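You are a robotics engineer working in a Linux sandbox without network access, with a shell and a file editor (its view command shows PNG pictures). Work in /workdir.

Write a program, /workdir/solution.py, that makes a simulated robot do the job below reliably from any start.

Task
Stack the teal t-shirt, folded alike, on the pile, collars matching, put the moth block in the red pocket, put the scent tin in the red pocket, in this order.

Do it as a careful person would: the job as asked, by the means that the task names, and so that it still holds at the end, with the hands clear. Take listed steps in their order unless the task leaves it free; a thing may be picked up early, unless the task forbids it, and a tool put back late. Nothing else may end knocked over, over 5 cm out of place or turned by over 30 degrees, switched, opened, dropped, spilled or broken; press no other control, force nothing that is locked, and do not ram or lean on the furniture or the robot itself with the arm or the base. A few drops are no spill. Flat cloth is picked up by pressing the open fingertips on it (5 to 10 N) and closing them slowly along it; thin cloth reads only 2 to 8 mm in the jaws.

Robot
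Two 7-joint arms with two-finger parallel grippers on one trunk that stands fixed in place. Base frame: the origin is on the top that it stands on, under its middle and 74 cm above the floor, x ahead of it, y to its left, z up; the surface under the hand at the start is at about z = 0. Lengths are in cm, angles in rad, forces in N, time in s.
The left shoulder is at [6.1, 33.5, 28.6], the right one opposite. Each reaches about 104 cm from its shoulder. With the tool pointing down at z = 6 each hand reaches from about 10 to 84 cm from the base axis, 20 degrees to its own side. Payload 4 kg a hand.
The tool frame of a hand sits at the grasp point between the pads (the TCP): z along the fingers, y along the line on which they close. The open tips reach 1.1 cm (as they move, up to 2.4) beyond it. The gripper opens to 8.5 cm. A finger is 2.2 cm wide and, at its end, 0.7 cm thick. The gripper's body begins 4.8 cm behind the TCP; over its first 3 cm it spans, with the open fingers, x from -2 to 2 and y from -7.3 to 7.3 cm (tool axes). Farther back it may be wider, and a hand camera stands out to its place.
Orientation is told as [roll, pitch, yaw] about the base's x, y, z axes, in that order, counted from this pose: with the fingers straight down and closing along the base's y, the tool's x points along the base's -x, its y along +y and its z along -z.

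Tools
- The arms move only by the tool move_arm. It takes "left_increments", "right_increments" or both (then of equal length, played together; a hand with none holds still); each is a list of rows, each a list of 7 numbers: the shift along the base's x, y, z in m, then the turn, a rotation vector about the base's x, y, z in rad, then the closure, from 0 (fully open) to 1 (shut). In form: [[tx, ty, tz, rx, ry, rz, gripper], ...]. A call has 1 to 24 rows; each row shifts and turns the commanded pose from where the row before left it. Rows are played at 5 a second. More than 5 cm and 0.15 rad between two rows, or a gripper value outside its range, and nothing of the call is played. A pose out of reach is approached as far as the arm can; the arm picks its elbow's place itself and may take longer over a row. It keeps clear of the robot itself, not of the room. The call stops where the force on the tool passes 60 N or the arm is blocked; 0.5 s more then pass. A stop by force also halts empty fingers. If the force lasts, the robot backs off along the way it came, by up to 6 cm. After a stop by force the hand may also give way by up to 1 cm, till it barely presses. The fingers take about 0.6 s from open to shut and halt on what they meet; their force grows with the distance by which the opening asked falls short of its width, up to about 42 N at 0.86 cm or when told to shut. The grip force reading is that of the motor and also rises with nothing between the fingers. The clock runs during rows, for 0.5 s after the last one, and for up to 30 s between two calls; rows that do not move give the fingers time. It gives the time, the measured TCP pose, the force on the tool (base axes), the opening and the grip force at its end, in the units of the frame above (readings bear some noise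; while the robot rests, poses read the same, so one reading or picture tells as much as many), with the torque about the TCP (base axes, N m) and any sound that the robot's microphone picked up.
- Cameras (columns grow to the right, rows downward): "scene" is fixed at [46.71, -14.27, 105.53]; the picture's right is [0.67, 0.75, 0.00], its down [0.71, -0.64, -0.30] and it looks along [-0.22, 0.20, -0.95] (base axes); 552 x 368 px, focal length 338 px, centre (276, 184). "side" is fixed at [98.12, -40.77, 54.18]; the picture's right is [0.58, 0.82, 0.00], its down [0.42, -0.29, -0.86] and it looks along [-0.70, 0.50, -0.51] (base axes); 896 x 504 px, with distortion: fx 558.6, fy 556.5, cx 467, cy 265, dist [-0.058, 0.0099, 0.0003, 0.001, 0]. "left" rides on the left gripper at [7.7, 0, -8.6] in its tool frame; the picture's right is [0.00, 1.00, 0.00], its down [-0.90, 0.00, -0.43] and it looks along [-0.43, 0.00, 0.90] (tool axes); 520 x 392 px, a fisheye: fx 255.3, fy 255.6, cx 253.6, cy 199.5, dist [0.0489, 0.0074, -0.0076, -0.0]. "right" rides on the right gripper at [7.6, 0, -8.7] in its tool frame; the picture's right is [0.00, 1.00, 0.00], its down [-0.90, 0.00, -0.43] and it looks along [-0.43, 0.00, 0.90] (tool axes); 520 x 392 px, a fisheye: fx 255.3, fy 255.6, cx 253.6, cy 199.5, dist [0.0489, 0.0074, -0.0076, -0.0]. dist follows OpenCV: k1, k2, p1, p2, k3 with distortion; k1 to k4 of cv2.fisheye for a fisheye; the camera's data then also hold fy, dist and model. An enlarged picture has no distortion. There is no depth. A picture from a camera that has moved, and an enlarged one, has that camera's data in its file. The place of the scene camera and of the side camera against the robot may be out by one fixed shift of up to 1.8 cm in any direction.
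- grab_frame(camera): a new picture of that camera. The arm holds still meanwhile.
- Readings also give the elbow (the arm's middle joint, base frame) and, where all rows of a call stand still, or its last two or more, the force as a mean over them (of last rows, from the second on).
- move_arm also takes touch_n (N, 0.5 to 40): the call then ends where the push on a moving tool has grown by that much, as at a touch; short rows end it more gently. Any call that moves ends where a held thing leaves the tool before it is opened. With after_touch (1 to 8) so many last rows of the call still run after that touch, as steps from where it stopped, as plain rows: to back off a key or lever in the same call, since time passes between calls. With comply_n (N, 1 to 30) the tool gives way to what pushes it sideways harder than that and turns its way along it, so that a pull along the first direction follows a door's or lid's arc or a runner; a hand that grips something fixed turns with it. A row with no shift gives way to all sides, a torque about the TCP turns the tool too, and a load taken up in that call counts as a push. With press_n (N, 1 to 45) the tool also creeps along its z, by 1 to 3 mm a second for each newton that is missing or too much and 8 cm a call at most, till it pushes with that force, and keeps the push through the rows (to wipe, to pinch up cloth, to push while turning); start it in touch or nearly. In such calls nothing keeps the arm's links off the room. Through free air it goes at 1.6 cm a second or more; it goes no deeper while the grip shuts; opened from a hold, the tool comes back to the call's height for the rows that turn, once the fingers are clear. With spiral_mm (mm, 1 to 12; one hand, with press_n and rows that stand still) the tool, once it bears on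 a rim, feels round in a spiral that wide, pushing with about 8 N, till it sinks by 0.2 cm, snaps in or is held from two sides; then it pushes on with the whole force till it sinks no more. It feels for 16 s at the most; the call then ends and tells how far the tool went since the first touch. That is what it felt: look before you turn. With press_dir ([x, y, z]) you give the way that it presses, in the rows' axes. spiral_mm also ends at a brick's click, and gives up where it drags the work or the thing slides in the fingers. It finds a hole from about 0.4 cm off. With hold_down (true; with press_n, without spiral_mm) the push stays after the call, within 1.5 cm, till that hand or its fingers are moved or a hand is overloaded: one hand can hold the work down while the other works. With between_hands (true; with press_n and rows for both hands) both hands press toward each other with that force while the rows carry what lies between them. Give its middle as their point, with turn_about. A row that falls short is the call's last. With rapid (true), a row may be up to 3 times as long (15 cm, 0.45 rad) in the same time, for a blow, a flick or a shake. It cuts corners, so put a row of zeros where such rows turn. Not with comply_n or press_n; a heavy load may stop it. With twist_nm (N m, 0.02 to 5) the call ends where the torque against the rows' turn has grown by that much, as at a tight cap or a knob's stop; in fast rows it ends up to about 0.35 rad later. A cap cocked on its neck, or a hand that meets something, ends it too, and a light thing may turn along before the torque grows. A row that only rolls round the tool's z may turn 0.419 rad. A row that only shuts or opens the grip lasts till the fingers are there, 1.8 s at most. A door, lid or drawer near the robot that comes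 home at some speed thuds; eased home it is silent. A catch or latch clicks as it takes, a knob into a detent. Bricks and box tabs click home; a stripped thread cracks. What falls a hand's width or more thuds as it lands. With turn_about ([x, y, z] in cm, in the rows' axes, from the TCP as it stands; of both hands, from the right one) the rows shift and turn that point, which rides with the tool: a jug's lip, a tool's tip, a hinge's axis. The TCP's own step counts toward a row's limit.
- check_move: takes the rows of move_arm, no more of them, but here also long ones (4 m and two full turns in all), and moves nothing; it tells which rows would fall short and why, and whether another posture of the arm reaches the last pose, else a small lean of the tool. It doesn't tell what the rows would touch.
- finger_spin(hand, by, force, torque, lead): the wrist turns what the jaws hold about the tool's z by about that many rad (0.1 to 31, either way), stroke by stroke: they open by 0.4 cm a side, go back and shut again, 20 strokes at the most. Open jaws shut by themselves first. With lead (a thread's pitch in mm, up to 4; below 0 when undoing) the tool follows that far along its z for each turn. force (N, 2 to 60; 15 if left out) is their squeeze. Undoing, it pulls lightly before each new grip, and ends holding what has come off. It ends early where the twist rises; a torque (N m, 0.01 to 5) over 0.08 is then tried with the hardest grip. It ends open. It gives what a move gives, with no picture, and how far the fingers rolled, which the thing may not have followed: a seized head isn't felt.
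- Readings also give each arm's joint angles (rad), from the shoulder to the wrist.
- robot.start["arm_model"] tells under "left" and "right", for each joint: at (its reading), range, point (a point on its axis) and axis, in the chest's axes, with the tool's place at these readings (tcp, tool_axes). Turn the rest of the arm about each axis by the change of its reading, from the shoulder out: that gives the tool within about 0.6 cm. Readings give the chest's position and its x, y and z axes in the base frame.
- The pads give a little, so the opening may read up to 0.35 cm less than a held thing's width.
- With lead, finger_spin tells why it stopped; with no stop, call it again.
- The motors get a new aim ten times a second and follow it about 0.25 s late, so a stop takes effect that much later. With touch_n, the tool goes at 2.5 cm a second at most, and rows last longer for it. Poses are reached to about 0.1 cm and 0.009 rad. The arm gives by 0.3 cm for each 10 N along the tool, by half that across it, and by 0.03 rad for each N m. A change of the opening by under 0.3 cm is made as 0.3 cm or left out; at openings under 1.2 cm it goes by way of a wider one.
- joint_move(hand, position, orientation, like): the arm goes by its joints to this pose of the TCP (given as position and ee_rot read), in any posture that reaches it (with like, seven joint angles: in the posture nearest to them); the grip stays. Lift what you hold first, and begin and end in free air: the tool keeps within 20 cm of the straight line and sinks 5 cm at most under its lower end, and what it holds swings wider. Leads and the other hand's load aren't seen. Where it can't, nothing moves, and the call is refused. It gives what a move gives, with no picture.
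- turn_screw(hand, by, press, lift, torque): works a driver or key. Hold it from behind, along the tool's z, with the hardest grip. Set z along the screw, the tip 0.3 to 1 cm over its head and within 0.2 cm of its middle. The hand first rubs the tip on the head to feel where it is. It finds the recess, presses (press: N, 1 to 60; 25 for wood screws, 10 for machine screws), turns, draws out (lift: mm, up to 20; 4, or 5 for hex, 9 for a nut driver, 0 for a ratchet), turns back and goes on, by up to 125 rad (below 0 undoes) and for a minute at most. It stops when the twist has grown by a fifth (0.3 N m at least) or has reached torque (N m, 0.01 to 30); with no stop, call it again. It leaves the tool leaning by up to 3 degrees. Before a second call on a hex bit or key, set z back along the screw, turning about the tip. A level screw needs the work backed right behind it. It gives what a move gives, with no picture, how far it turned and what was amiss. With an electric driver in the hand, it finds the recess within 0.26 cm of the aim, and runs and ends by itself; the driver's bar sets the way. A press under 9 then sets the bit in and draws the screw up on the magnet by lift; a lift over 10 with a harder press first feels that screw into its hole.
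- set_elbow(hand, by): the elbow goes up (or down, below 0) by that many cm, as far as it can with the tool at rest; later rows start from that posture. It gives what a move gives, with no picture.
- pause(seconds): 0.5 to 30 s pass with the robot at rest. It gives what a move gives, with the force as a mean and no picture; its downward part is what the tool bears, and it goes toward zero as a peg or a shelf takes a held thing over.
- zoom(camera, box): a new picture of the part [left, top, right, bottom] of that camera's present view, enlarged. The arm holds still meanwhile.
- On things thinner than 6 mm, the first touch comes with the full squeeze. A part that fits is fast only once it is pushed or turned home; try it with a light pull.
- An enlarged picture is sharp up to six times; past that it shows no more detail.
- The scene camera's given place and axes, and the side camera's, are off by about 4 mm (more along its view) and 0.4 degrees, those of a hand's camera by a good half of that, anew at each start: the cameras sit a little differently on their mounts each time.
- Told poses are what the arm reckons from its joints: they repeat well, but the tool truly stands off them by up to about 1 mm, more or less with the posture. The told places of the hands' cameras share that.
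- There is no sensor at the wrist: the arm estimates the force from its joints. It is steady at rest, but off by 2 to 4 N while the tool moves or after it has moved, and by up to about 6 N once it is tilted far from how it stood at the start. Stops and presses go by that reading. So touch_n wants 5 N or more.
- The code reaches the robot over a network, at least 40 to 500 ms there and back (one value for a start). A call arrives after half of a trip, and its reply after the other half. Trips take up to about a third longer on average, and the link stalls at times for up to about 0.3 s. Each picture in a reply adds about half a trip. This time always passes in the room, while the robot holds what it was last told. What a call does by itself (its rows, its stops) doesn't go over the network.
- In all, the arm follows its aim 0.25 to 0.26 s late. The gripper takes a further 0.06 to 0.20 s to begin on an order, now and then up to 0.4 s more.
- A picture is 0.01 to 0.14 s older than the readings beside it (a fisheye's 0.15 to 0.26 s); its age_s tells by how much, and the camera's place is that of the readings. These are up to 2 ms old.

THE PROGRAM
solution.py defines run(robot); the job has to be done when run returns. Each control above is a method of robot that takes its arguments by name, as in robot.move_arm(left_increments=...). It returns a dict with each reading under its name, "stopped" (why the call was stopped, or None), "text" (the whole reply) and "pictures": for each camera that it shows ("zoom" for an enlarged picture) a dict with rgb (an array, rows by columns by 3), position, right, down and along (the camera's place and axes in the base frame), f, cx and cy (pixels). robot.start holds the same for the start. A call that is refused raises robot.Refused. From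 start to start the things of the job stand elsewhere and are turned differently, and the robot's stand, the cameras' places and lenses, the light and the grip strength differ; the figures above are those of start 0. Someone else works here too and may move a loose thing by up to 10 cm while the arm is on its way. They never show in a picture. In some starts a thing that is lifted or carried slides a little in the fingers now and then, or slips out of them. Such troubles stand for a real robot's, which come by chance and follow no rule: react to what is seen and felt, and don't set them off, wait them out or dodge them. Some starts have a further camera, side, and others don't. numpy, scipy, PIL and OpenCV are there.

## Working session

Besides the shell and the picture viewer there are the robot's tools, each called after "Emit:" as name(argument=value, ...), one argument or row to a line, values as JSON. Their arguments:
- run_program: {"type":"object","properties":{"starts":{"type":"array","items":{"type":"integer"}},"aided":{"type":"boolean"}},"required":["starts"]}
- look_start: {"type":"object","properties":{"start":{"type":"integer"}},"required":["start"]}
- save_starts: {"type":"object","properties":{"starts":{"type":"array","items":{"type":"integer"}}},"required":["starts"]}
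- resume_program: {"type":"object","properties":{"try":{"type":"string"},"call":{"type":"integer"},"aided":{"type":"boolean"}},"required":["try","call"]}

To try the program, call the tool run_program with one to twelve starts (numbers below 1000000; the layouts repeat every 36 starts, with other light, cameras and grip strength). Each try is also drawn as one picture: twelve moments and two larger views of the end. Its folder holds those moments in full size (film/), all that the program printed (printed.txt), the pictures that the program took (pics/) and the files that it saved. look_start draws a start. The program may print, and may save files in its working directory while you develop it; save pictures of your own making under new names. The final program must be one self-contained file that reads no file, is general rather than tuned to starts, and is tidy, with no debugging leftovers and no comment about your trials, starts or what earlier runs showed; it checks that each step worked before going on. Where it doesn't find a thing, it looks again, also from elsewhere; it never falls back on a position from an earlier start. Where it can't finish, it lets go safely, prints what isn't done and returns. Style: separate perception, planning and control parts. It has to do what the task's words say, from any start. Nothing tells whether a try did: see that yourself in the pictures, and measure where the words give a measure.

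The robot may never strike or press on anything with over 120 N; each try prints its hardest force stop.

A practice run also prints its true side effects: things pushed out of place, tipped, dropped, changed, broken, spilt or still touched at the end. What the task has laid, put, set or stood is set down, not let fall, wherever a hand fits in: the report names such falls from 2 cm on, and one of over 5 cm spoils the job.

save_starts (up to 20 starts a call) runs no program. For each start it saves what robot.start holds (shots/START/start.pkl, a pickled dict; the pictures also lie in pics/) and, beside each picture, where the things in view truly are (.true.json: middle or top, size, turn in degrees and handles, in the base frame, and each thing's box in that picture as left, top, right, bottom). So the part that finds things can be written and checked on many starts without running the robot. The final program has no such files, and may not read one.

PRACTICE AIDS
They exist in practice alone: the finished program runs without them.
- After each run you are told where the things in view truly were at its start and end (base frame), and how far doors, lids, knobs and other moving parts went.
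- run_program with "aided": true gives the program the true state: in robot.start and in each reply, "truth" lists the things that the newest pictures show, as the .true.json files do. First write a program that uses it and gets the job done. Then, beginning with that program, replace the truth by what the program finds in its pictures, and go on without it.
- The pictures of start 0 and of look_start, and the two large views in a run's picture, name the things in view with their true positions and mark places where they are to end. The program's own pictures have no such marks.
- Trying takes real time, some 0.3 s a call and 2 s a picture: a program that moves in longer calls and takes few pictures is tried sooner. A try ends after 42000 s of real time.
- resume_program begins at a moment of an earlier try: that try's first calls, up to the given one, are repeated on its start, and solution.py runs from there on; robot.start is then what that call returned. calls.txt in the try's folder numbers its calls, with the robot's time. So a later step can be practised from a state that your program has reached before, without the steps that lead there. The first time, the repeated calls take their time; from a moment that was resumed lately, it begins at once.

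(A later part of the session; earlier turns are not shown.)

```bash
cd /workdir && wc -l src/*.py && cat src/0_head.py src/1_perception.py
```

```text
   92 src/0_head.py
  292 src/1_perception.py
  375 src/2_planning.py
  139 src/3_control.py
  342 src/4_job.py
 1240 total
"""Fold the teal t-shirt onto the pile, then put the moth block and the scent tin in the red pocket.

The shirt is shaken out by its cuffs, laid face down by its hem, folded in at both sides, and
then lowered by its shoulders onto the pile so that it doubles over with the collar on top.
Lengths are in cm and angles in rad, in the robot's base frame.
"""
from dataclasses import dataclass, field, replace

import cv2
import numpy as np
from scipy.optimize import least_squares
from scipy.spatial.transform import Rotation

HANDS = ('left', 'right')
SIDE = {'left': 1, 'right': -1}
OTHER = {'left': 'right', 'right': 'left'}
SHOULDER = {'left': np.array([6.0, 33.5, 28.6]), 'right': np.array([6.0, -33.5, 28.6])}
UPPER_ARM, FOREARM, WRIST_TO_TIP, TCP_TO_TIP = 42.1, 31.4, 33.35, 2.4
ARM_RADIUS, FULL_GAP = 4.6, 8.5

SHIRT_LENGTH, CUFF_SPAN = 43.5, 40.3
PILE_TOP = 4.8
POCKET_SIZE, POCKET_RIM, POCKET_FLOOR = (26.8, 6.8), 3.6, 0.6
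TRAY_SIZE = (28.3, 32.0)
DISH_SIZE, DISH_FLOOR = (19.0, 8.5), 0.4


class Trouble(Exception):
    """A step did not go as planned."""


def unit(direction):
    return np.stack([np.cos(direction), np.sin(direction)], -1)


def angle(vector):
    return np.arctan2(vector[..., 1], vector[..., 0])


def wrap(turn, period=2 * np.pi):
    return (turn + period / 2) % period - period / 2


def perp(vector):
    return np.stack([-vector[..., 1], vector[..., 0]], -1)


def norm(vector):
    return np.linalg.norm(vector, axis=-1)


@dataclass
class Frame:
    """A place on the table with a direction: `along` it, and `across` to its left."""
    origin: np.ndarray
    yaw: float
    length: float = 0.0
    width: float = 0.0

    @property
    def along(self):
        return unit(self.yaw)

    @property
    def across(self):
        return perp(self.along)

    def at(self, along, across=0.0):
        return self.origin + along * self.along + across * self.across

    def local(self, points):
        offset = points - self.origin
        return np.stack([offset @ self.along, offset @ self.across], -1)

    def distance(self, points):
        """How far points lie outside the rectangle centred on the origin (negative inside)."""
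        over = np.abs(self.local(points)) - [self.length / 2, self.width / 2]
        return norm(np.maximum(over, 0)) + np.minimum(over.max(-1), 0)


@dataclass(frozen=True)
class Item:
    name: str
    colour: str
    length: float
    width: float
    height: float
    is_round: bool


BLOCK = Item('moth block', 'brick', 5.0, 3.0, 2.2, False)
TIN = Item('scent tin', 'purple', 3.6, 3.6, 2.4, True)


# ----------------------------------------------------------------------------- perception

MAP_CORNER, MAP_SIZE, MAP_SCALE = np.array([-5.0, -85.0]), (95, 165), 5

COLOURS = {
    'teal': lambda r, g, b: (g - r > 0.2 * (g + r) + 0.015) & (b < 1.45 * g),
    'yellow': lambda r, g, b: (g > 0.82 * r) & (g < 1.15 * r) & (b < 0.68 * g) & (g > 0.45),
    'orange': lambda r, g, b: (g > 0.52 * r) & (g < 0.72 * r) & (b < 0.48 * r) & (r > 0.55),
    'red': lambda r, g, b: (g < 0.56 * r) & (np.abs(g - b) < 0.15 * r) & (r > 0.2),
    'brick': lambda r, g, b: (b * r > g * (g + 0.12 * r)) & (g > 0.42 * r) & (g < 0.84 * r) & (b < g) & (r > 0.2),
    'purple': lambda r, g, b: (b > 1.25 * g) & (r > 1.08 * g) & (b > 0.85 * r) & (b > 0.2),
    'table': lambda r, g, b: (r < 1.2 * b) & (r > 0.6 * b) & (np.abs(2 * g - r - b) < 0.2 * g) & (g > 0.45),
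    'dark': lambda r, g, b: (np.maximum(g, b) < 0.36) & (np.abs(g - r) < 0.05),
}


def cell_points(cells):
    return MAP_CORNER + np.asarray(cells, float) / MAP_SCALE


def point_cells(points):
    cells = np.rint((points - MAP_CORNER) * MAP_SCALE).astype(int)
    return tuple(np.clip(cells, 0, np.array(MAP_SIZE) * MAP_SCALE - 1).T)


def morph(mask, operation, size):
    disc = cv2.getStructuringElement(cv2.MORPH_ELLIPSE, (int(size * MAP_SCALE) | 1,) * 2)
    return cv2.morphologyEx(mask.astype(np.uint8), operation, disc) > 0


def outlines(mask, least_area):
    """The outlines of a map's patches as points on the table, largest first."""
    found = cv2.findContours(mask.astype(np.uint8), cv2.RETR_EXTERNAL, cv2.CHAIN_APPROX_NONE)[0]
    found = sorted(found, key=cv2.contourArea, reverse=True)
    return [cell_points(c[:, 0, ::-1]) for c in found if cv2.contourArea(c) > least_area * MAP_SCALE ** 2]


def area(outline):
    return cv2.contourArea(outline.astype(np.float32))


def bounding_frame(outline, near_yaw=None):
    """The smallest rectangle round an outline, pointing along its length or nearest to `near_yaw`."""
    centre, (first, second), degrees = cv2.minAreaRect(outline.astype(np.float32))
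    yaw = np.radians(degrees)
    if near_yaw is None:
        yaw = wrap(yaw if first > second else yaw + np.pi / 2, np.pi)
    else:
        yaw = near_yaw + wrap(yaw - near_yaw, np.pi / 2)
    return Frame(np.array(centre), yaw, np.ptp(outline @ unit(yaw)), np.ptp(outline @ perp(unit(yaw))))


class View:
    """A picture of a hand's fisheye camera, with its colours balanced so that the table is white."""

    def __init__(self, picture):
        self.origin = np.array(picture['position'], float)
        self.axes = np.array([picture[key] for key in ('right', 'down', 'along')], float)
        self.focal = np.array([picture['f'], picture['fy']])
        self.centre = np.array([picture['cx'], picture['cy']]) - 0.5
        self.lens = np.array([1.0, *picture['dist']])[::-1]
        rgb = np.asarray(picture['rgb'], np.float32)
        samples = rgb.reshape(-1, 3)[::7]
        high = samples.max(1)
        pale = samples[(samples.min(1) > 0.68 * high) & (high > 110)]
        white = np.median(pale, 0) if len(pale) > 200 else np.full(3, 200, np.float32)
        self.rgb = cv2.GaussianBlur(rgb / white, (3, 3), 0.6)
        self.maps = {}

    def pixels(self, points):
        local = (points - self.origin) @ self.axes.T
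        radius = norm(local[..., :2]) + 1e-9
        off_axis = np.arctan2(radius, local[..., 2])
        bent = np.where(off_axis < 1.12, off_axis * np.polyval(self.lens, off_axis ** 2), 100.0)
        return self.centre + self.focal * local[..., :2] * (bent / radius)[..., None]

    def onto(self, points, z):
        """Where points in space seem to lie on the level plane at height z."""
        rays = points - self.origin
        return self.origin[:2] + rays[..., :2] * ((z - self.origin[2]) / rays[..., 2:])

    def map(self, z):
        """The picture redrawn as seen from straight above, true for things at height z."""
        if z not in self.maps:
            cells = np.moveaxis(np.indices(np.array(MAP_SIZE) * MAP_SCALE), 0, -1)
            points = np.dstack([cell_points(cells), np.full(cells.shape[:2], z)])
            where = self.pixels(points).astype(np.float32)
            self.maps[z] = cv2.remap(self.rgb, where[..., 0], where[..., 1], cv2.INTER_LINEAR)
        return self.maps[z]

    def mask(self, colour, z):
        return COLOURS[colour](*np.moveaxis(self.map(z), -1, 0))

    def hidden(self, z):
        """What lies outside the picture or behind a gripper."""
        return morph(morph(self.mask('dark', z), cv2.MORPH_OPEN, 1.5), cv2.MORPH_DILATE, 1.0)

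    def sees_whole(self, outline, z):
        return self.hidden(z)[point_cells(outline)].sum() < 5


def find_table_edge(view, axis):
    """Where the table ends ahead (axis 0) or to the left (axis 1), as far as this view shows."""
    top = morph(view.mask('table', 0.0) | view.mask('teal', 0.0), cv2.MORPH_CLOSE, 1.5)
    outline = outlines(morph(top, cv2.MORPH_OPEN, 3.0), 100)[0]
    sideways = outline[:, 1 - axis] - view.origin[1 - axis]
    bands = [outline[np.abs(sideways - offset) < 1, axis] for offset in range(-16, 17, 4)]
    return float(np.median([band.max() for band in bands if len(band)]))


def find_pile(view):
    """The top shirt of the pile, pointing from its collar, at the robot's end, to its fold."""
    z = PILE_TOP - 0.6
    red, _, blue = np.moveaxis(view.map(z), -1, 0)
    orange = view.mask('orange', z)
    core = morph(orange, cv2.MORPH_OPEN, 6.0)
    if not core.any():
        return None
    paleness = blue / (red + 1e-6)
    for limit in np.percentile(paleness[core], (40, 15, 3)) + 0.06:
        mask = morph(orange & (paleness < limit), cv2.MORPH_CLOSE, 0.6)
        body = morph(morph(mask, cv2.MORPH_OPEN, 5.0), cv2.MORPH_DILATE, 2.5)
        for outline in outlines(morph(mask & body, cv2.MORPH_OPEN, 1.0), 200):
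            pile = bounding_frame(outline)
            if 19 < pile.length < 25 and 15 < pile.width < 21 and area(outline) > 0.8 * pile.length * pile.width:
                return pile
    return None


def find_pocket(view):
    red = view.mask('red', POCKET_RIM)
    for outline in outlines(morph(red, cv2.MORPH_CLOSE, 7.0), 80):
        pocket = bounding_frame(outline)
        if abs(pocket.length - POCKET_SIZE[0]) < 3.5 and abs(pocket.width - POCKET_SIZE[1]) < 2.5:
            return pocket
    return None


def find_pocket_by_end(view, near_yaw):
    """The pocket, from a view that shows no more than its far part."""
    for outline in outlines(morph(view.mask('red', POCKET_RIM), cv2.MORPH_CLOSE, 7.0), 60):
        part = bounding_frame(outline, near_yaw)
        end = part.at(part.length / 2)
        if abs(part.width - POCKET_SIZE[1]) < 2 and not view.hidden(POCKET_RIM)[point_cells(end + part.along)]:
            return Frame(end - POCKET_SIZE[0] / 2 * part.along, part.yaw, *POCKET_SIZE)
    return None


def solid_points(item, place, floor):
    """Points whose hull is the item, standing at `place` on a surface at height `floor`."""
    if item.is_round:
        ring = place.origin + item.width / 2 * unit(np.linspace(0, 2 * np.pi, 24, endpoint=False))
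    else:
        ring = np.array([place.at(a * item.length / 2, b * item.width / 2) for a in (-1, 1) for b in (-1, 1)])
    return np.vstack([np.c_[ring, np.full(len(ring), z)] for z in (floor, floor + item.height)])


def find_item(view, item, floor, allowed):
    """The item's place, found by fitting its solid shape to patches of its colour where `allowed`."""
    z = floor + item.height / 2
    directions = unit(np.linspace(0, 2 * np.pi, 24, endpoint=False))
    mask = morph(morph(view.mask(item.colour, z), cv2.MORPH_OPEN, 0.6), cv2.MORPH_CLOSE, 1.0)
    mask &= morph(morph(mask, cv2.MORPH_OPEN, 1.8), cv2.MORPH_DILATE, 1.0)
    best, least_error = None, 0.3
    for outline in outlines(mask, 0.5 * item.length * item.width):
        rough = bounding_frame(outline)
        if rough.length > 2.5 * item.length or not allowed(rough.origin) or not view.sees_whole(outline, z):
            continue
        extents = (outline @ directions.T).max(0)

        def misfit(guess):
            shape = view.onto(solid_points(item, Frame(guess[:2], guess[2]), floor), z)
            return (shape @ directions.T).max(0) + guess[3] - extents

        for turn in (0.0, np.pi / 2):
            fit = least_squares(misfit, [*rough.origin, rough.yaw + turn, 0.0],
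                                bounds=([-np.inf] * 3 + [-0.4], [np.inf] * 3 + [0.3]))
            error = np.sqrt(np.mean(fit.fun ** 2))
            if error < least_error:
                best, least_error = Frame(fit.x[:2], fit.x[2], item.length, item.width), error
    return best


def shirt_mask(view, z):
    return morph(view.mask('teal', z), cv2.MORPH_OPEN, 0.5)


def find_shirt(view, z):
    """The teal shirt's outline, with its yellow print counted in."""
    teal = shirt_mask(view, z)
    printed = morph(view.mask('yellow', z), cv2.MORPH_OPEN, 1.0) & morph(teal, cv2.MORPH_DILATE, 6.0)
    found = outlines(teal | (morph(teal | printed, cv2.MORPH_CLOSE, 1.5) & morph(printed, cv2.MORPH_DILATE, 2.0)), 80)
    return found[0] if found else None


def print_area(view, outline, z):
    """How much of the print on the shirt's front shows, in square cm."""
    inside = np.zeros(view.map(z).shape[:2], np.uint8)
    cv2.fillPoly(inside, [np.stack(point_cells(outline)[::-1], -1).astype(np.int32)], 1)
    return (view.mask('yellow', z) & (inside > 0)).sum() / MAP_SCALE ** 2


def find_corners(outline, crosswise):
    """Two corners of the cloth, right one first, each pointing inward.

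    They are the pair that lies farthest apart or, `crosswise`, the next corner and one of that pair."""
    spans = norm(outline[:, None] - outline[None])
    pair = np.unravel_index(spans.argmax(), spans.shape)
    if crosswise:
        third = np.argmax(spans[pair[0]] + spans[pair[1]])
        pair = third, max(pair, key=lambda index: spans[third, index])
    corners = [Frame(outline[index], angle(outline[spans[index] < 3.0].mean(0) - outline[index])) for index in pair]
    return sorted(corners, key=lambda corner: corner.origin.sum())


def fit_edge(points):
    """Offset, slope and scatter of a nearly level run of points (position, height)."""
    slope, offset = np.polyfit(points[:, 0], points[:, 1], 1)
    misses = np.abs(points[:, 1] - offset - slope * points[:, 0])
    kept = points[misses <= np.percentile(misses, 80)]
    slope, offset = np.polyfit(kept[:, 0], kept[:, 1], 1)
    return offset, slope, misses.std()


def side_edges(outline, frame, first, last):
    """The left and right edges of the outline between two stations along a frame."""
    local = frame.local(outline)
    stations = np.arange(first, last, 0.5)
    cuts = [(station, local[np.abs(local[:, 0] - station) < 0.3, 1]) for station in stations]
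    cuts = [(station, cut.max(), cut.min()) for station, cut in cuts if len(cut)]
    return np.array(cuts).reshape(-1, 3)


def find_hem(outline, near_yaw, depth):
    """The straight end of a lying shirt whose sides run straight for `depth`, pointing to its collar."""
    hem = Frame(outline.mean(0), near_yaw)
    for _ in range(3):
        local = hem.local(outline)
        edges = side_edges(outline, hem, local[:, 0].min() + 4, local[:, 0].min() + depth)
        if len(edges) < 10:
            return None
        offset, slope, _ = fit_edge(np.c_[edges[:, 0], edges[:, 1:].mean(1)])
        hem = Frame(hem.at(0, offset), hem.yaw + np.arctan(slope), width=np.median(edges[:, 1] - edges[:, 2]))
    local = hem.local(outline)
    end = local[(local[:, 0] < local[:, 0].min() + 5) & (np.abs(local[:, 1]) < hem.width / 2 - 2.5)]
    if len(end) < 20 or np.ptp(end[:, 1]) < hem.width - 7:
        return None
    offset, slope, scatter = fit_edge(end[:, ::-1])
    if abs(slope) > 0.25 or scatter > 0.7:
        return None
    return Frame(hem.at(offset), hem.yaw, local[:, 0].max() - offset, hem.width)


def extreme_point(outline, direction):
    return outline[np.argmax(outline @ unit(direction))]


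def corner_of(outline, frame, end, side):
    """The corner at the frame's back (end -1) or front (end 1), on its left (side 1) or right."""
    return extreme_point(outline, frame.yaw + side * (np.pi / 2 - end * 0.65))


def find_fault(view, pile):
    """What is wrong with the way that the shirt lies on the pile, if anything."""
    z = PILE_TOP + 1.4
    outline = find_shirt(view, z)
    if outline is None:
        return 'it is not on the pile'
    local = pile.local(outline) + [0.3, 0]
    half = np.array([pile.length + 1.5, pile.width + 1.2]) / 2
    overhang = np.array([-local.min(0), local.max(0)]) - half
    if np.abs(overhang).max() > 2.4 or np.abs(overhang.sum(0)).max() > 2.4:
        return 'its edges do not match those of the pile'
    edges = np.abs(side_edges(outline, pile, -7, 9)[:, 1:])
    box = bounding_frame(outline)
    if (edges.max(0) - np.median(edges, 0)).max() > 1.5 or area(outline) < 0.8 * box.length * box.width:
        return 'it is not square'
    if print_area(view, outline, z) < 10:
        return 'its front is not on top'
    return None


def still_there(view, outline, point, z):
    """Whether the cloth round a point still lies as its outline says."""
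    offsets = np.stack(np.meshgrid(*[np.arange(-3, 3.1, 0.5)] * 2), -1).reshape(-1, 2)
    probes = point + offsets[norm(offsets) <= 3]
    depth = np.array([cv2.pointPolygonTest(outline.astype(np.float32), tuple(p.tolist()), True) for p in probes])
    cells = point_cells(probes)
    telling = (np.abs(depth) > 0.9) & ~view.hidden(z)[cells]
    return not telling.any() or np.mean((shirt_mask(view, z)[cells] != (depth > 0))[telling]) < 0.2
```

```bash
cd /workdir && cat src/2_planning.py
```

```text
# ------------------------------------------------------------------------------- planning

LEANS = np.array(sorted(np.arange(-1.0, 1.4, 0.02), key=abs))
UPRIGHT = np.zeros(2)
SHIRT_SHAPE = ((-4.5, 15), (0, 16), (21, 16), (23, 20.5), (31, 22), (36, 18), (SHIRT_LENGTH, 6))
SLEEVE_STATION = 28.0
MAST = Frame(np.array([2.0, 0.0]), 0.0, 4.2, 4.2)
SLANT = 0.6
TUNE = dict(bite=2.2, tilt=0.4, spread=2.2, goal=-0.6, sleeve_turn=(0, 0), sleeve_sweep=5.0, corner_sweep=2.0,
            hem_slack=1.4, cup=0.0, press=7.0, lean=0.0, inset=0.4)


@dataclass
class Pose:
    """A hand: where its shut fingertips are, the heading of its camera side, the lean of its
    fingers (a level vector as long as the angle, pointing where the tips do) and its opening."""
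    xy: np.ndarray
    z: float
    heading: float
    lean: np.ndarray = field(default_factory=lambda: UPRIGHT)
    gap: float = 0.0

    def but(self, **changes):
        return replace(self, **changes)

    def moved(self, shift=0.0, rise=0.0, **changes):
        return replace(self, xy=self.xy + shift, z=self.z + rise, **changes)

    def towards(self, other, share):
        return Pose(**{key: value + (getattr(other, key) - value) * share for key, value in vars(self).items()})

    @property
    def rotation(self):
        return leaning(self.lean) * Rotation.from_euler('z', self.heading + np.pi)

    @property
    def tcp(self):
        return np.r_[self.xy, self.z] + TCP_TO_TIP * self.rotation.apply([0, 0, 1])


@dataclass
class Pinch:
    """An open hand on the cloth, and its slide while it shuts, which keeps one finger in place."""
    pose: Pose
    slide: np.ndarray


@dataclass
class Table:
    far: float
    left: float
    obstacles: list

    def room(self, points):
        """How far points are from obstacles; cloth may lie somewhat nearer to the table's edges."""
        edges = [self.far + 2 - points[..., 0], self.left + 2 - points[..., 1]]
        return np.min(edges + [obstacle.distance(points) for obstacle in self.obstacles], 0)


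def leaning(lean):
    return Rotation.from_rotvec([lean[1], -lean[0], 0])


def bearing(hand, xy):
    return angle(xy - SHOULDER[hand][:2])


def within_reach(hand, xy, z, lean):
    """Whether the arm, with its elbow up, reaches these fingertip places with room to spare."""
    tilt = norm(lean)
    level = np.sinc(tilt / np.pi)[..., None] * lean
    out = xy - WRIST_TO_TIP * level - SHOULDER[hand][:2]
    up = z + WRIST_TO_TIP * np.cos(tilt) - SHOULDER[hand][2]
    radius = norm(out) + 1e-6
    span = np.hypot(radius, up)
    bend = np.arccos(np.clip((span ** 2 + FOREARM ** 2 - UPPER_ARM ** 2) / (2 * span * FOREARM), -1, 1))
    pitch = np.arctan2(up, radius) - bend
    wrist = np.cos(pitch) * (out * level).sum(-1) / radius - np.sin(pitch) * np.cos(tilt)
    return (span > 25.5) & (span < 71.5) & (radius > 14) & (wrist > np.cos(1.9))


def least_lean(hand, xy, z, axis, base=UPRIGHT):
    """The smallest lean along `axis`, on top of `base`, that brings a place within reach."""
    fits = within_reach(hand, xy[..., None, :], z, base + LEANS[:, None] * axis[..., None, :])
    return np.where(fits.any(-1), LEANS[fits.argmax(-1)], np.inf)


def reaching(hand, pose, axis=None):
    """The pose with as much more lean as the arm needs: along `axis` if that serves, else outward."""
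    for way in ([] if axis is None else [axis]) + [unit(bearing(hand, pose.xy))]:
        amount = least_lean(hand, pose.xy, pose.z, way, pose.lean)
        if np.isfinite(amount):
            return pose.but(lean=pose.lean + amount * way)
    raise Trouble(f'the {hand} hand cannot reach {np.round(pose.xy)}')


def look_pose(hand, xy, z):
    return reaching(hand, Pose(np.asarray(xy, float) - [5, 0], z, 0.0, np.array([0.12, 0]), FULL_GAP))


def plan_pinch(hand, anchor, inward, gap, near_heading, lean=0.0):
    """A pinch with one finger on `anchor` and the other closing on it in the direction `inward`.

    The hand leans only about its closing line, so that both fingertips bear on the table."""
    heading = near_heading + wrap(inward + np.pi / 2 - near_heading, np.pi)
    heading = bearing(hand, anchor) + wrap(heading - bearing(hand, anchor))
    pose = Pose(anchor - unit(inward) * gap / 2, 0.5, heading, lean * unit(heading), gap)
    return Pinch(reaching(hand, pose, unit(heading)), unit(inward) * (gap / 2 - 0.25))


def plan_corner_pinches(right, left):
    """Pinches just inside two corners of a heap, closing along the line between them where the arms allow."""
    line = angle(left.origin - right.origin)
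    pinches = {}
    for hand, corner, depth in (('right', right, 1.8), ('left', left, 2.2)):
        point = corner.at(depth)
        heading = line - np.pi / 2 if within_reach(hand, point, 0.5, UPRIGHT) else bearing(hand, point)
        pinches[hand] = plan_plain_pinch(hand, point, heading, corner.along)
    return pinches


def plan_plain_pinch(hand, point, heading, inward):
    pose = reaching(hand, Pose(point - 0.3 * inward, 0.5, heading, gap=4.0), unit(heading))
    return Pinch(pose, 0.6 * inward)


def plan_single_pinch(outline, table):
    """One hand and its pinch near the cloth's edge, as clear of other things as can be."""
    offsets = outline - outline.mean(0)
    inward = -offsets / norm(offsets)[:, None]
    points = outline + 2.5 * inward
    best = np.argmax(np.minimum(table.room(points), 6) + 0.1 * norm(offsets))
    hand = 'left' if points[best, 1] > 0 else 'right'
    return {hand: plan_plain_pinch(hand, points[best], bearing(hand, points[best]), inward[best])}


def plan_hem_pinches(outline, hem):
    near_heading = hem.yaw - np.pi / 2 if hem.yaw > 0 else hem.yaw + np.pi / 2
    pinches = {}
    for hand, side in SIDE.items():
        anchor = corner_of(outline, hem, -1, side) + 2.2 * hem.along - 1.6 * side * hem.across
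        pinches[hand] = plan_pinch(hand, anchor, hem.yaw, 3.2, near_heading)
    return pinches


def plan_side_pinches(outline, shirt, side):
    """The right hand takes the hem's corner on this side of the shirt, the left hand the sleeve."""
    inward = shirt.yaw - side * np.pi / 2
    corner = corner_of(outline, shirt, -1, side) + 2.2 * shirt.along + 2.2 * unit(inward)
    sleeve = side_edges(outline, shirt, SLEEVE_STATION - 1, SLEEVE_STATION + 1.1)[:, 1 if side > 0 else 2]
    reach = np.abs(sleeve).mean()
    return {'right': plan_pinch('right', corner, inward, 3.4, shirt.yaw),
            'left': plan_pinch('left', shirt.at(SLEEVE_STATION, side * (reach - 2.6)), inward, 3.8, shirt.yaw)}


def plan_shoulder_pinches(outline, strip):
    pinches = {}
    for hand, side in SIDE.items():
        outward = strip.yaw + side * SLANT
        corner = corner_of(outline, strip, 1, side)
        anchor = corner - TUNE['bite'] * unit(outward) - TUNE['inset'] * side * strip.across
        pinches[hand] = plan_pinch(hand, anchor, outward + np.pi, TUNE['bite'] + 1.5, outward + side * np.pi / 2, TUNE['lean'])
    return pinches


def abreast(held, middle, facing, span, z, turn):
    """Both hands side by side, facing one way, each turned by `turn` from its pose in `held`."""
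    return {hand: reaching(hand, Pose(middle + side * span / 2 * perp(unit(facing)), z, held[hand].heading + turn))
            for hand, side in SIDE.items()}


def stance(held):
    """The middle of two hands, the way that they face, and their span."""
    line = held['left'].xy - held['right'].xy
    return (held['left'].xy + held['right'].xy) / 2, angle(perp(-line)), norm(line)


def choose_lane(table):
    """The right end of a clear lane across the table."""
    x = min(table.far - 25, 46.0)
    y = next((y for y in range(-12, 20) if table.room(np.array([[x - 13, y + 8], [x + 4, y + 8]])).min() > 5), 0)
    return np.array([x, y], float)


def plan_hoist(held, place, span, z):
    """Lift the shirt and hold it over a place, across the lane, with the left hand farther out."""
    middle, facing, width = stance(held)
    turn = -np.pi / 2 - facing
    return [{hand: reaching(hand, pose.but(z=10.0)) for hand, pose in held.items()},
            abreast(held, (middle + place) / 2, facing + 0.3 * turn, (width + span) / 2, z - 2, 0.3 * turn),
            abreast(held, place, -np.pi / 2, span, z, turn)]


def plan_drag(held, way):
    """Draw the hanging shirt along the lane, leftward (way 1) or rightward, while letting it down."""
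    middle, facing, span = stance(held)
    stops = [abreast(held, middle + [0, 4 * way], facing, span, held['left'].z - 7, 0),
             abreast(held, middle + [0, 33 * way], facing, min(span - 1, 38), 3, 0)]
    stops[-1]['right'] = reaching('right', stops[-1]['right'].but(lean=np.array([0, 0.35 * max(way, 0)])))
    return stops


def plan_trail(hand, held, lane):
    """Lift the shirt clear with one hand and trail it out along the lane, towards that hand's side."""
    first, last = [lane + [-6, 6], lane + [-6, 44]][::SIDE[hand]]
    stops = ((held.xy, 54), (first, 54), (0.9 * first + 0.1 * last, 43), (last, 2))
    return [{hand: reaching(hand, Pose(xy, z, bearing(hand, xy)))} for xy, z in stops]


def arm_line(hand, xy, z, lean):
    """Points along the arm, from its shoulder to the hand, with the elbow up."""
    tilt = norm(lean)
    tip = np.c_[xy, np.full(len(xy), z)]
    wrist = tip + WRIST_TO_TIP * np.c_[-np.sinc(tilt / np.pi)[:, None] * lean, np.cos(tilt)]
    span = norm(wrist - SHOULDER[hand])[:, None]
    out = (wrist - SHOULDER[hand]) / span
    up = np.array([0, 0, 1]) - out[:, 2:] * out
    part = (span ** 2 + UPPER_ARM ** 2 - FOREARM ** 2) / (2 * span)
    elbow = SHOULDER[hand] + part * out + np.sqrt(np.maximum(UPPER_ARM ** 2 - part ** 2, 0)) * up / norm(up)[:, None]
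    joints = [np.broadcast_to(SHOULDER[hand], tip.shape), elbow, wrist, (wrist + tip) / 2]
    return np.stack([a + (b - a) * share for a, b in zip(joints, joints[1:]) for share in np.linspace(0, 1, 7)], 1)


def strain(grips):
    """How awkward it is for both hands to be at their places at once, each leaning along its axis."""
    cost, lines = 0.0, {}
    for hand, (xy, axis) in grips.items():
        lean = np.clip(least_lean(hand, xy, 0.5, axis), -1.5, 1.5)
        cost += lean ** 2
        lines[hand] = arm_line(hand, xy, 3.0, lean[:, None] * axis)
    between = norm(lines['left'][:, :, None] - lines['right'][:, None]).min((1, 2)) - 2 * ARM_RADIUS
    mast = np.min([MAST.distance(line[..., :2]).min(1) for line in lines.values()], 0) - ARM_RADIUS
    return cost + 0.02 * np.maximum(5 - np.minimum(between, mast), 0) ** 2


def choose_folding_site(table):
    """Where the hem's middle is to lie, and the shirt's direction: in the clear and in easy reach."""
    grid = np.meshgrid(np.arange(16, 38.0), np.arange(-8, 28.0), np.arange(0, 0.75, 0.1))
    x, y, yaw = (values.ravel() for values in grid)
    sites = Frame(np.c_[x, y], yaw)
    room = np.min([table.room(sites.at(a, share * np.interp(a, *zip(*SHIRT_SHAPE))))
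                   for a in np.linspace(SHIRT_SHAPE[0][0], SHIRT_LENGTH, 13) for share in np.linspace(-1, 1, 7)], 0)
    clear = room > min(3.0, room.max() - 1.0)
    sites, room = Frame(sites.origin[clear], yaw[clear]), room[clear]
    cost = np.maximum(3.5 - room, 0) ** 2 - 0.002 * np.minimum(room, 6)
    cost += 0.1 * (sites.yaw - 0.3) ** 2 + 1e-4 * (sites.origin[:, 1] - 2) ** 2
    hem = {hand: sites.at(-1, side * 14.5) for hand, side in SIDE.items()}
    cost += 0.3 * strain({hand: (xy, unit(bearing(hand, xy))) for hand, xy in hem.items()})
    for side in SIDE.values():
        cost += strain({'right': (sites.at(2, side * 15), sites.along),
                        'left': (sites.at(SLEEVE_STATION, side * 19.5), sites.along)})
    cost += strain({hand: (sites.at(40.5, side * 8.5), perp(unit(sites.yaw + side * SLANT)))
                    for hand, side in SIDE.items()})
    best = cost.argmin()
    return Frame(sites.origin[best], sites.yaw[best])


def plan_lay_flat(held, site):
    """Lift the shirt by its hem, turn it to the site and draw it back, so that it trails out flat."""
    middle, facing, span = stance(held)
    turn = wrap(site.yaw - facing)
    above = (middle + 12 * unit(facing)) * 0.6 + site.at(46) * 0.4
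    lift = [abreast(held, middle + 8 * unit(facing), facing, span, 18, 0),
            abreast(held, above, facing + turn / 2, span + 0.5, 44, turn / 2),
            abreast(held, site.at(48), site.yaw, span + 1, 45, turn)]
    lay = [abreast(held, site.at(station), site.yaw, span + stretch, z, turn)
           for station, z, stretch in ((44, 38, 1), (26, 20, 1), (6, 3, 0.5), (2, 0.7, 0))]
    return lift, lay


def plan_side_fold(held, shirt, side, half_width):
    """Arcs that turn one side of the shirt over, so that its fold lies `half_width` from the middle."""
    slack = {'right': TUNE['hem_slack'], 'left': 2.0}
    stops = []
    for phase in np.linspace(0, np.pi, 7)[1:]:
        stops.append({})
        for hand, pose in held.items():
            radius = side * shirt.local(pose.xy)[1] - half_width - slack[hand] / 2
            shift = -side * shirt.across * radius * (1 - np.cos(phase))
            rise = max(0.8 * radius, 2.5) * np.sin(phase) + 1.1 * phase / np.pi
            turn = TUNE['sleeve_turn'][side > 0] * (hand == 'left') * (1 - np.cos(phase)) / 2
            stops[-1][hand] = reaching(hand, pose.moved(shift, rise + 0.6 * turn, lean=pose.lean + turn * side * shirt.across))
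    return stops


def sweeping(hand, pose, way, sweep):
    """A release in which the hand opens towards the cloth's free edge and strokes the pinched tuck flat."""
    return [reaching(hand, pose.moved(way * shift, rise, gap=5.0))
            for shift, rise in ((2.3, 0), (2.3 + sweep, 0.3), (3.0 + sweep, 7))]


def drawing(hand, pose, way):
    """A release in which the fingers open a little and are drawn off the cloth's edge."""
    return [pose.moved(way * shift, rise, gap=2.2) for shift, rise in ((0.5, 0.3), (4.5, 1.0), (6, 7))]


def by_shoulders(held, middle, facing, z, bend):
    """Both hands at the shoulders of the folded strip, turned so that the cloth leaves them untwisted.

    `bend` goes from -1 (the strip lies behind them) by 0 (it hangs) to 1 (it lies ahead)."""
    span = stance(held)[2] + 0.6 + (TUNE['spread'] - 0.6) * max(bend, 0)
    poses = {}
    for hand, side in SIDE.items():
        xy = middle + side * span / 2 * perp(unit(facing))
        heading = facing + side * (np.pi / 2 - bend * SLANT + TUNE['cup'] * (1 - abs(bend)))
        hanging = SLANT * unit(facing - side * np.pi / 2)
        ahead = min(facing - 0.95, bearing(hand, xy)) if hand == 'left' else facing + 0.95
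        lying = TUNE['tilt'] * unit(ahead) if bend > 0 else held[hand].lean
        poses[hand] = reaching(hand, Pose(xy, z, heading, hanging + abs(bend) * (lying - hanging)))
    return poses


def plan_strip_lift(held, strip):
    middle, facing, _ = stance(held)
    hang = strip.local(middle)[0]
    return [by_shoulders(held, middle - back * unit(facing), facing, z, bend)
            for back, z, bend in ((2, 6, -0.7), (11, 20, -0.1), (20, hang + PILE_TOP + 3.5, 0))]


def plan_stacking(held, strip, pile):
    """Set the strip's hem on the pile's collar end, pay it out to the far edge and bring the collar back."""
    above_grip = strip.length - strip.local(stance(held)[0])[0]
    hang = strip.length - above_grip + 1.2
    size = pile.length + 2.2
    fold = pile.length / 2 - 0.25
    hem = fold - (strip.length - size - 1)
    over_hem, grip = hem + 3.7, fold - size + above_grip
    turning = hang - (fold - hem) + 1.5
    stops = ((over_hem, hang + 2.3, 0), (over_hem + 0.5, hang - 0.2, 0), (over_hem + 6, hang - 4.2, 0),
             (fold + 1, turning, 0), (fold - 7, turning - 4.5, 0.3), (grip + 2.5, 5.0, 0.8), (grip, 1.4, 1))
    return [by_shoulders(held, pile.at(station, 0.7 - 0.5 * bend), pile.yaw, PILE_TOP + z, bend)
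            for station, z, bend in stops]


def plan_pats(pile):
    """Straight down and up again with the open fingertips, all over the stacked shirt."""
    poses = []
    for side in SIDE.values():
        for station in (8.5, 4.5, 0.5, -3.5, -8.0)[::side]:
            down = Pose(pile.at(station, side * 4.2), PILE_TOP + 0.7, pile.yaw, gap=5.0)
            up = reaching('right', down.moved(rise=4.8), pile.along)
            poses += [up, up, down.but(lean=up.lean), down.but(lean=up.lean), up, up]
    return poses


def choose_station(pocket, taken):
    """A place along the pocket that is well clear of what already lies in it."""
    return max((3.0, -6.0, 7.5), key=lambda at: min([6.0] + [norm(pocket.at(at) - place.origin) for place in taken]))


def plan_grasp(item, place, floor):
    """The right hand round an item, closing along its length and leaning as little as it can."""
    outward = bearing('right', place.origin)
    headings = outward + (np.array([0, 0.3, -0.3, 0.6, -0.6]) if item.is_round
                          else wrap(place.yaw + np.array([1, -1]) * np.pi / 2 - outward))
    leans = least_lean('right', np.tile(place.origin, (len(headings), 1)), 1.0, unit(headings))
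    best = np.argmin(np.abs(leans) + 0.05 * np.abs(headings - outward))
    if not np.isfinite(leans[best]):
        raise Trouble(f'the {item.name} is out of reach')
    z = floor + 0.3 + 1.1 * abs(np.sin(leans[best]))
    return Pose(place.origin, z, headings[best], leans[best] * unit(headings[best]), item.length + 2.0)


def plan_delivery(held, floor, pocket, pile, station):
    """The way from a grasp to just over the pocket, entering by its near end, and the pose to let go in."""
    away = pocket.across * -np.sign(pocket.local(pile.origin)[1])
    lean = held.lean @ unit(held.heading)
    heading = angle(away if lean < 0.05 else -away)
    down = Pose(pocket.at(station), held.z - floor + POCKET_FLOOR, heading, lean * unit(heading), held.gap)
    low, high = held.but(z=held.z + 2.5), down.moved(rise=POCKET_RIM + 1.0)
    gate = high.but(xy=pocket.at(-pocket.length / 2 - 6))
    way = [low.towards(gate, share).but(z=high.z) for share in np.linspace(0.25, 1, 4)]
    return [reaching('right', pose) for pose in [low, *way, high]], down
```

```bash
cd /workdir && cat src/3_control.py
```

```text
# -------------------------------------------------------------------------------- control

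class Arms:
    """Moves the two hands through poses and reads what they feel and see."""

    def __init__(self, robot):
        self.robot = robot
        self.reading = robot.start
        self.gap = {hand: self.width(hand) for hand in HANDS}
        self.pinched = {}

    def width(self, hand):
        return self.reading[f'{hand}_grip_width']

    def pose(self, hand):
        rotation = Rotation.from_euler('xyz', self.reading[f'{hand}_ee_rot'])
        fingers = rotation.apply([0, 0, -1])
        lean = fingers[:2] / np.sinc(np.arccos(np.clip(-fingers[2], -1, 1)) / np.pi)
        tip = np.array(self.reading[f'{hand}_position']) + TCP_TO_TIP * fingers
        heading = angle((leaning(lean).inv() * rotation).apply([-1, 0, 0]))
        by_wrist = bearing(hand, tip[:2]) - SIDE[hand] * self.reading[f'{hand}_joint angles'][6]
        return Pose(tip[:2], tip[2], by_wrist + wrap(heading - by_wrist), lean, self.gap[hand])

    def poses(self):
        return {hand: self.pose(hand) for hand in HANDS}

    def look(self, hand):
        return View(self.robot.grab_frame(camera=hand)['pictures'][hand])

    def swing(self, hand, pose):
        """Takes an empty hand through free air to a pose, with its elbow up."""
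        out = bearing(hand, pose.xy - WRIST_TO_TIP * pose.lean)
        posture = [-SIDE[hand] * out, 0.4, 0, 1.6, 0, 0.9, -SIDE[hand] * (pose.heading - out)]
        try:
            self.reading = self.robot.joint_move(hand=hand, position=pose.tcp.tolist(),
                                                 orientation=pose.rotation.as_euler('xyz').tolist(),
                                                 like=[float(joint) for joint in posture])
        except self.robot.Refused:
            self.follow({hand: pose})

    @staticmethod
    def rows_between(start, goal, step, count):
        """Equally many rows for each hand, at least `count` and none longer than `step`."""
        while True:
            rows = {}
            for hand in start:
                path = [start[hand].towards(goal[hand], share) for share in np.linspace(0, 1, count + 1)]
                rows[hand] = np.array([[*(b.tcp - a.tcp) / 100, *(b.rotation * a.rotation.inv()).as_rotvec(),
                                        np.clip(1 - b.gap / FULL_GAP, 0, 1)] for a, b in zip(path, path[1:])])
            every = np.vstack(list(rows.values()))
            turning = max(abs(goal[hand].heading - start[hand].heading) for hand in start) / count
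            excess = max(norm(every[:, :3]).max() * 100 / step, norm(every[:, 3:6]).max() / 0.148, turning)
            if excess <= 1:
                return rows
            count = max(count + 1, int(count * excess))

    def follow(self, *stops, step=4.9, counts=(), **options):
        """Moves one or both hands through stops; `counts` are the least rows for the first legs."""
        now = {hand: self.pose(hand) for hand in stops[0]}
        rows = {hand: [] for hand in now}
        for index, stop in enumerate(stops):
            leg = self.rows_between(now, stop, step, counts[index] if index < len(counts) else 1)
            for hand in rows:
                rows[hand] += leg[hand].tolist()
            now = stop
        for first in range(0, len(next(iter(rows.values()))), 24):
            self.reading = self.robot.move_arm(
                **{f'{hand}_increments': rows[hand][first:first + 24] for hand in rows}, **options)
            self.gap.update({hand: pose.gap for hand, pose in now.items()})
            if self.reading['stopped']:
                if 'touch_n' not in options:
                    raise Trouble(f'a move was stopped: {self.reading["stopped"]}')
                return

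    def miss(self, goals):
        """How far the hands are from where they should be."""
        return max(norm(self.pose(hand).tcp - goal.tcp) for hand, goal in goals.items())

    def rise(self, z):
        low = {hand: reaching(hand, pose.but(z=z)) for hand, pose in self.poses().items() if pose.z < z - 1}
        if low:
            self.follow(low)

    def holds_cloth(self, hand):
        return self.gap[hand] == 0 and self.width(hand) > 0.08

    def pinch(self, pinches, surface):
        """Lowers the open fingertips onto the cloth and shuts them along it under a light push."""
        empty = pinches
        for attempt in range(3):
            down = {hand: pinch.pose.moved(0.3 * attempt * pinch.slide).but(
                z=surface + 0.7 + 1.1 * np.sin(norm(pinch.pose.lean))) for hand, pinch in empty.items()}
            if attempt:
                self.follow({hand: self.pose(hand).moved(rise=3.0) for hand in down},
                            {hand: pose.moved(rise=3.0) for hand, pose in down.items()})
            self.follow(down)
            if self.miss(down) > 1.2:
                raise Trouble('the hands did not get to the cloth')
            now = {hand: self.pose(hand) for hand in empty}
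            shut = {hand: now[hand].moved(pinch.slide, gap=0.0) for hand, pinch in empty.items()}
            self.follow(now, shut, counts=(4, 5), press_n=TUNE['press'])
            self.pinched = {hand: self.pose(hand) for hand in pinches}
            empty = {hand: pinch for hand, pinch in pinches.items() if not self.holds_cloth(hand)}
            if not empty:
                return self.pinched
        raise Trouble('the fingers caught no cloth')

    def carry(self, stops, **options):
        self.follow(*stops, **options)
        for hand in stops[0]:
            if not self.holds_cloth(hand):
                raise Trouble(f'the {hand} hand has lost the cloth')

    def stretch(self, limit):
        """Draws the hands apart in small steps till the cloth between them is taut."""
        pulls = []
        while len(pulls) < 2 or pulls[-1] < min(pulls) + 1.5 or pulls[-1] < 2.0:
            _, facing, span = stance(self.poses())
            if span > limit:
                return
            leftward = perp(unit(facing))
            self.carry([{hand: reaching(hand, pose.moved(0.4 * SIDE[hand] * leftward))
                         for hand, pose in self.poses().items()}])
            pulls.append(np.mean([-SIDE[hand] * (self.reading[f'{hand}_ft_force'][:2] @ leftward) for hand in HANDS]))

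    def release(self, paths):
        self.follow(*(dict(zip(paths, poses)) for poses in zip(*paths.values())), counts=(3, 2))

    def let_go(self):
        """Lowers whatever the hands still hold, opens them and lifts them clear."""
        for hand in HANDS:
            pose = self.pose(hand)
            if pose.gap < self.width(hand) - 0.08 and pose.z > 2.5:
                self.follow({hand: reaching(hand, pose.but(z=1.0))}, touch_n=10)
        self.follow({hand: pose.but(gap=min(max(self.width(hand) + 1.5, 5.0), FULL_GAP))
                     for hand, pose in self.poses().items()}, counts=(3,))
        self.rise(16)
```

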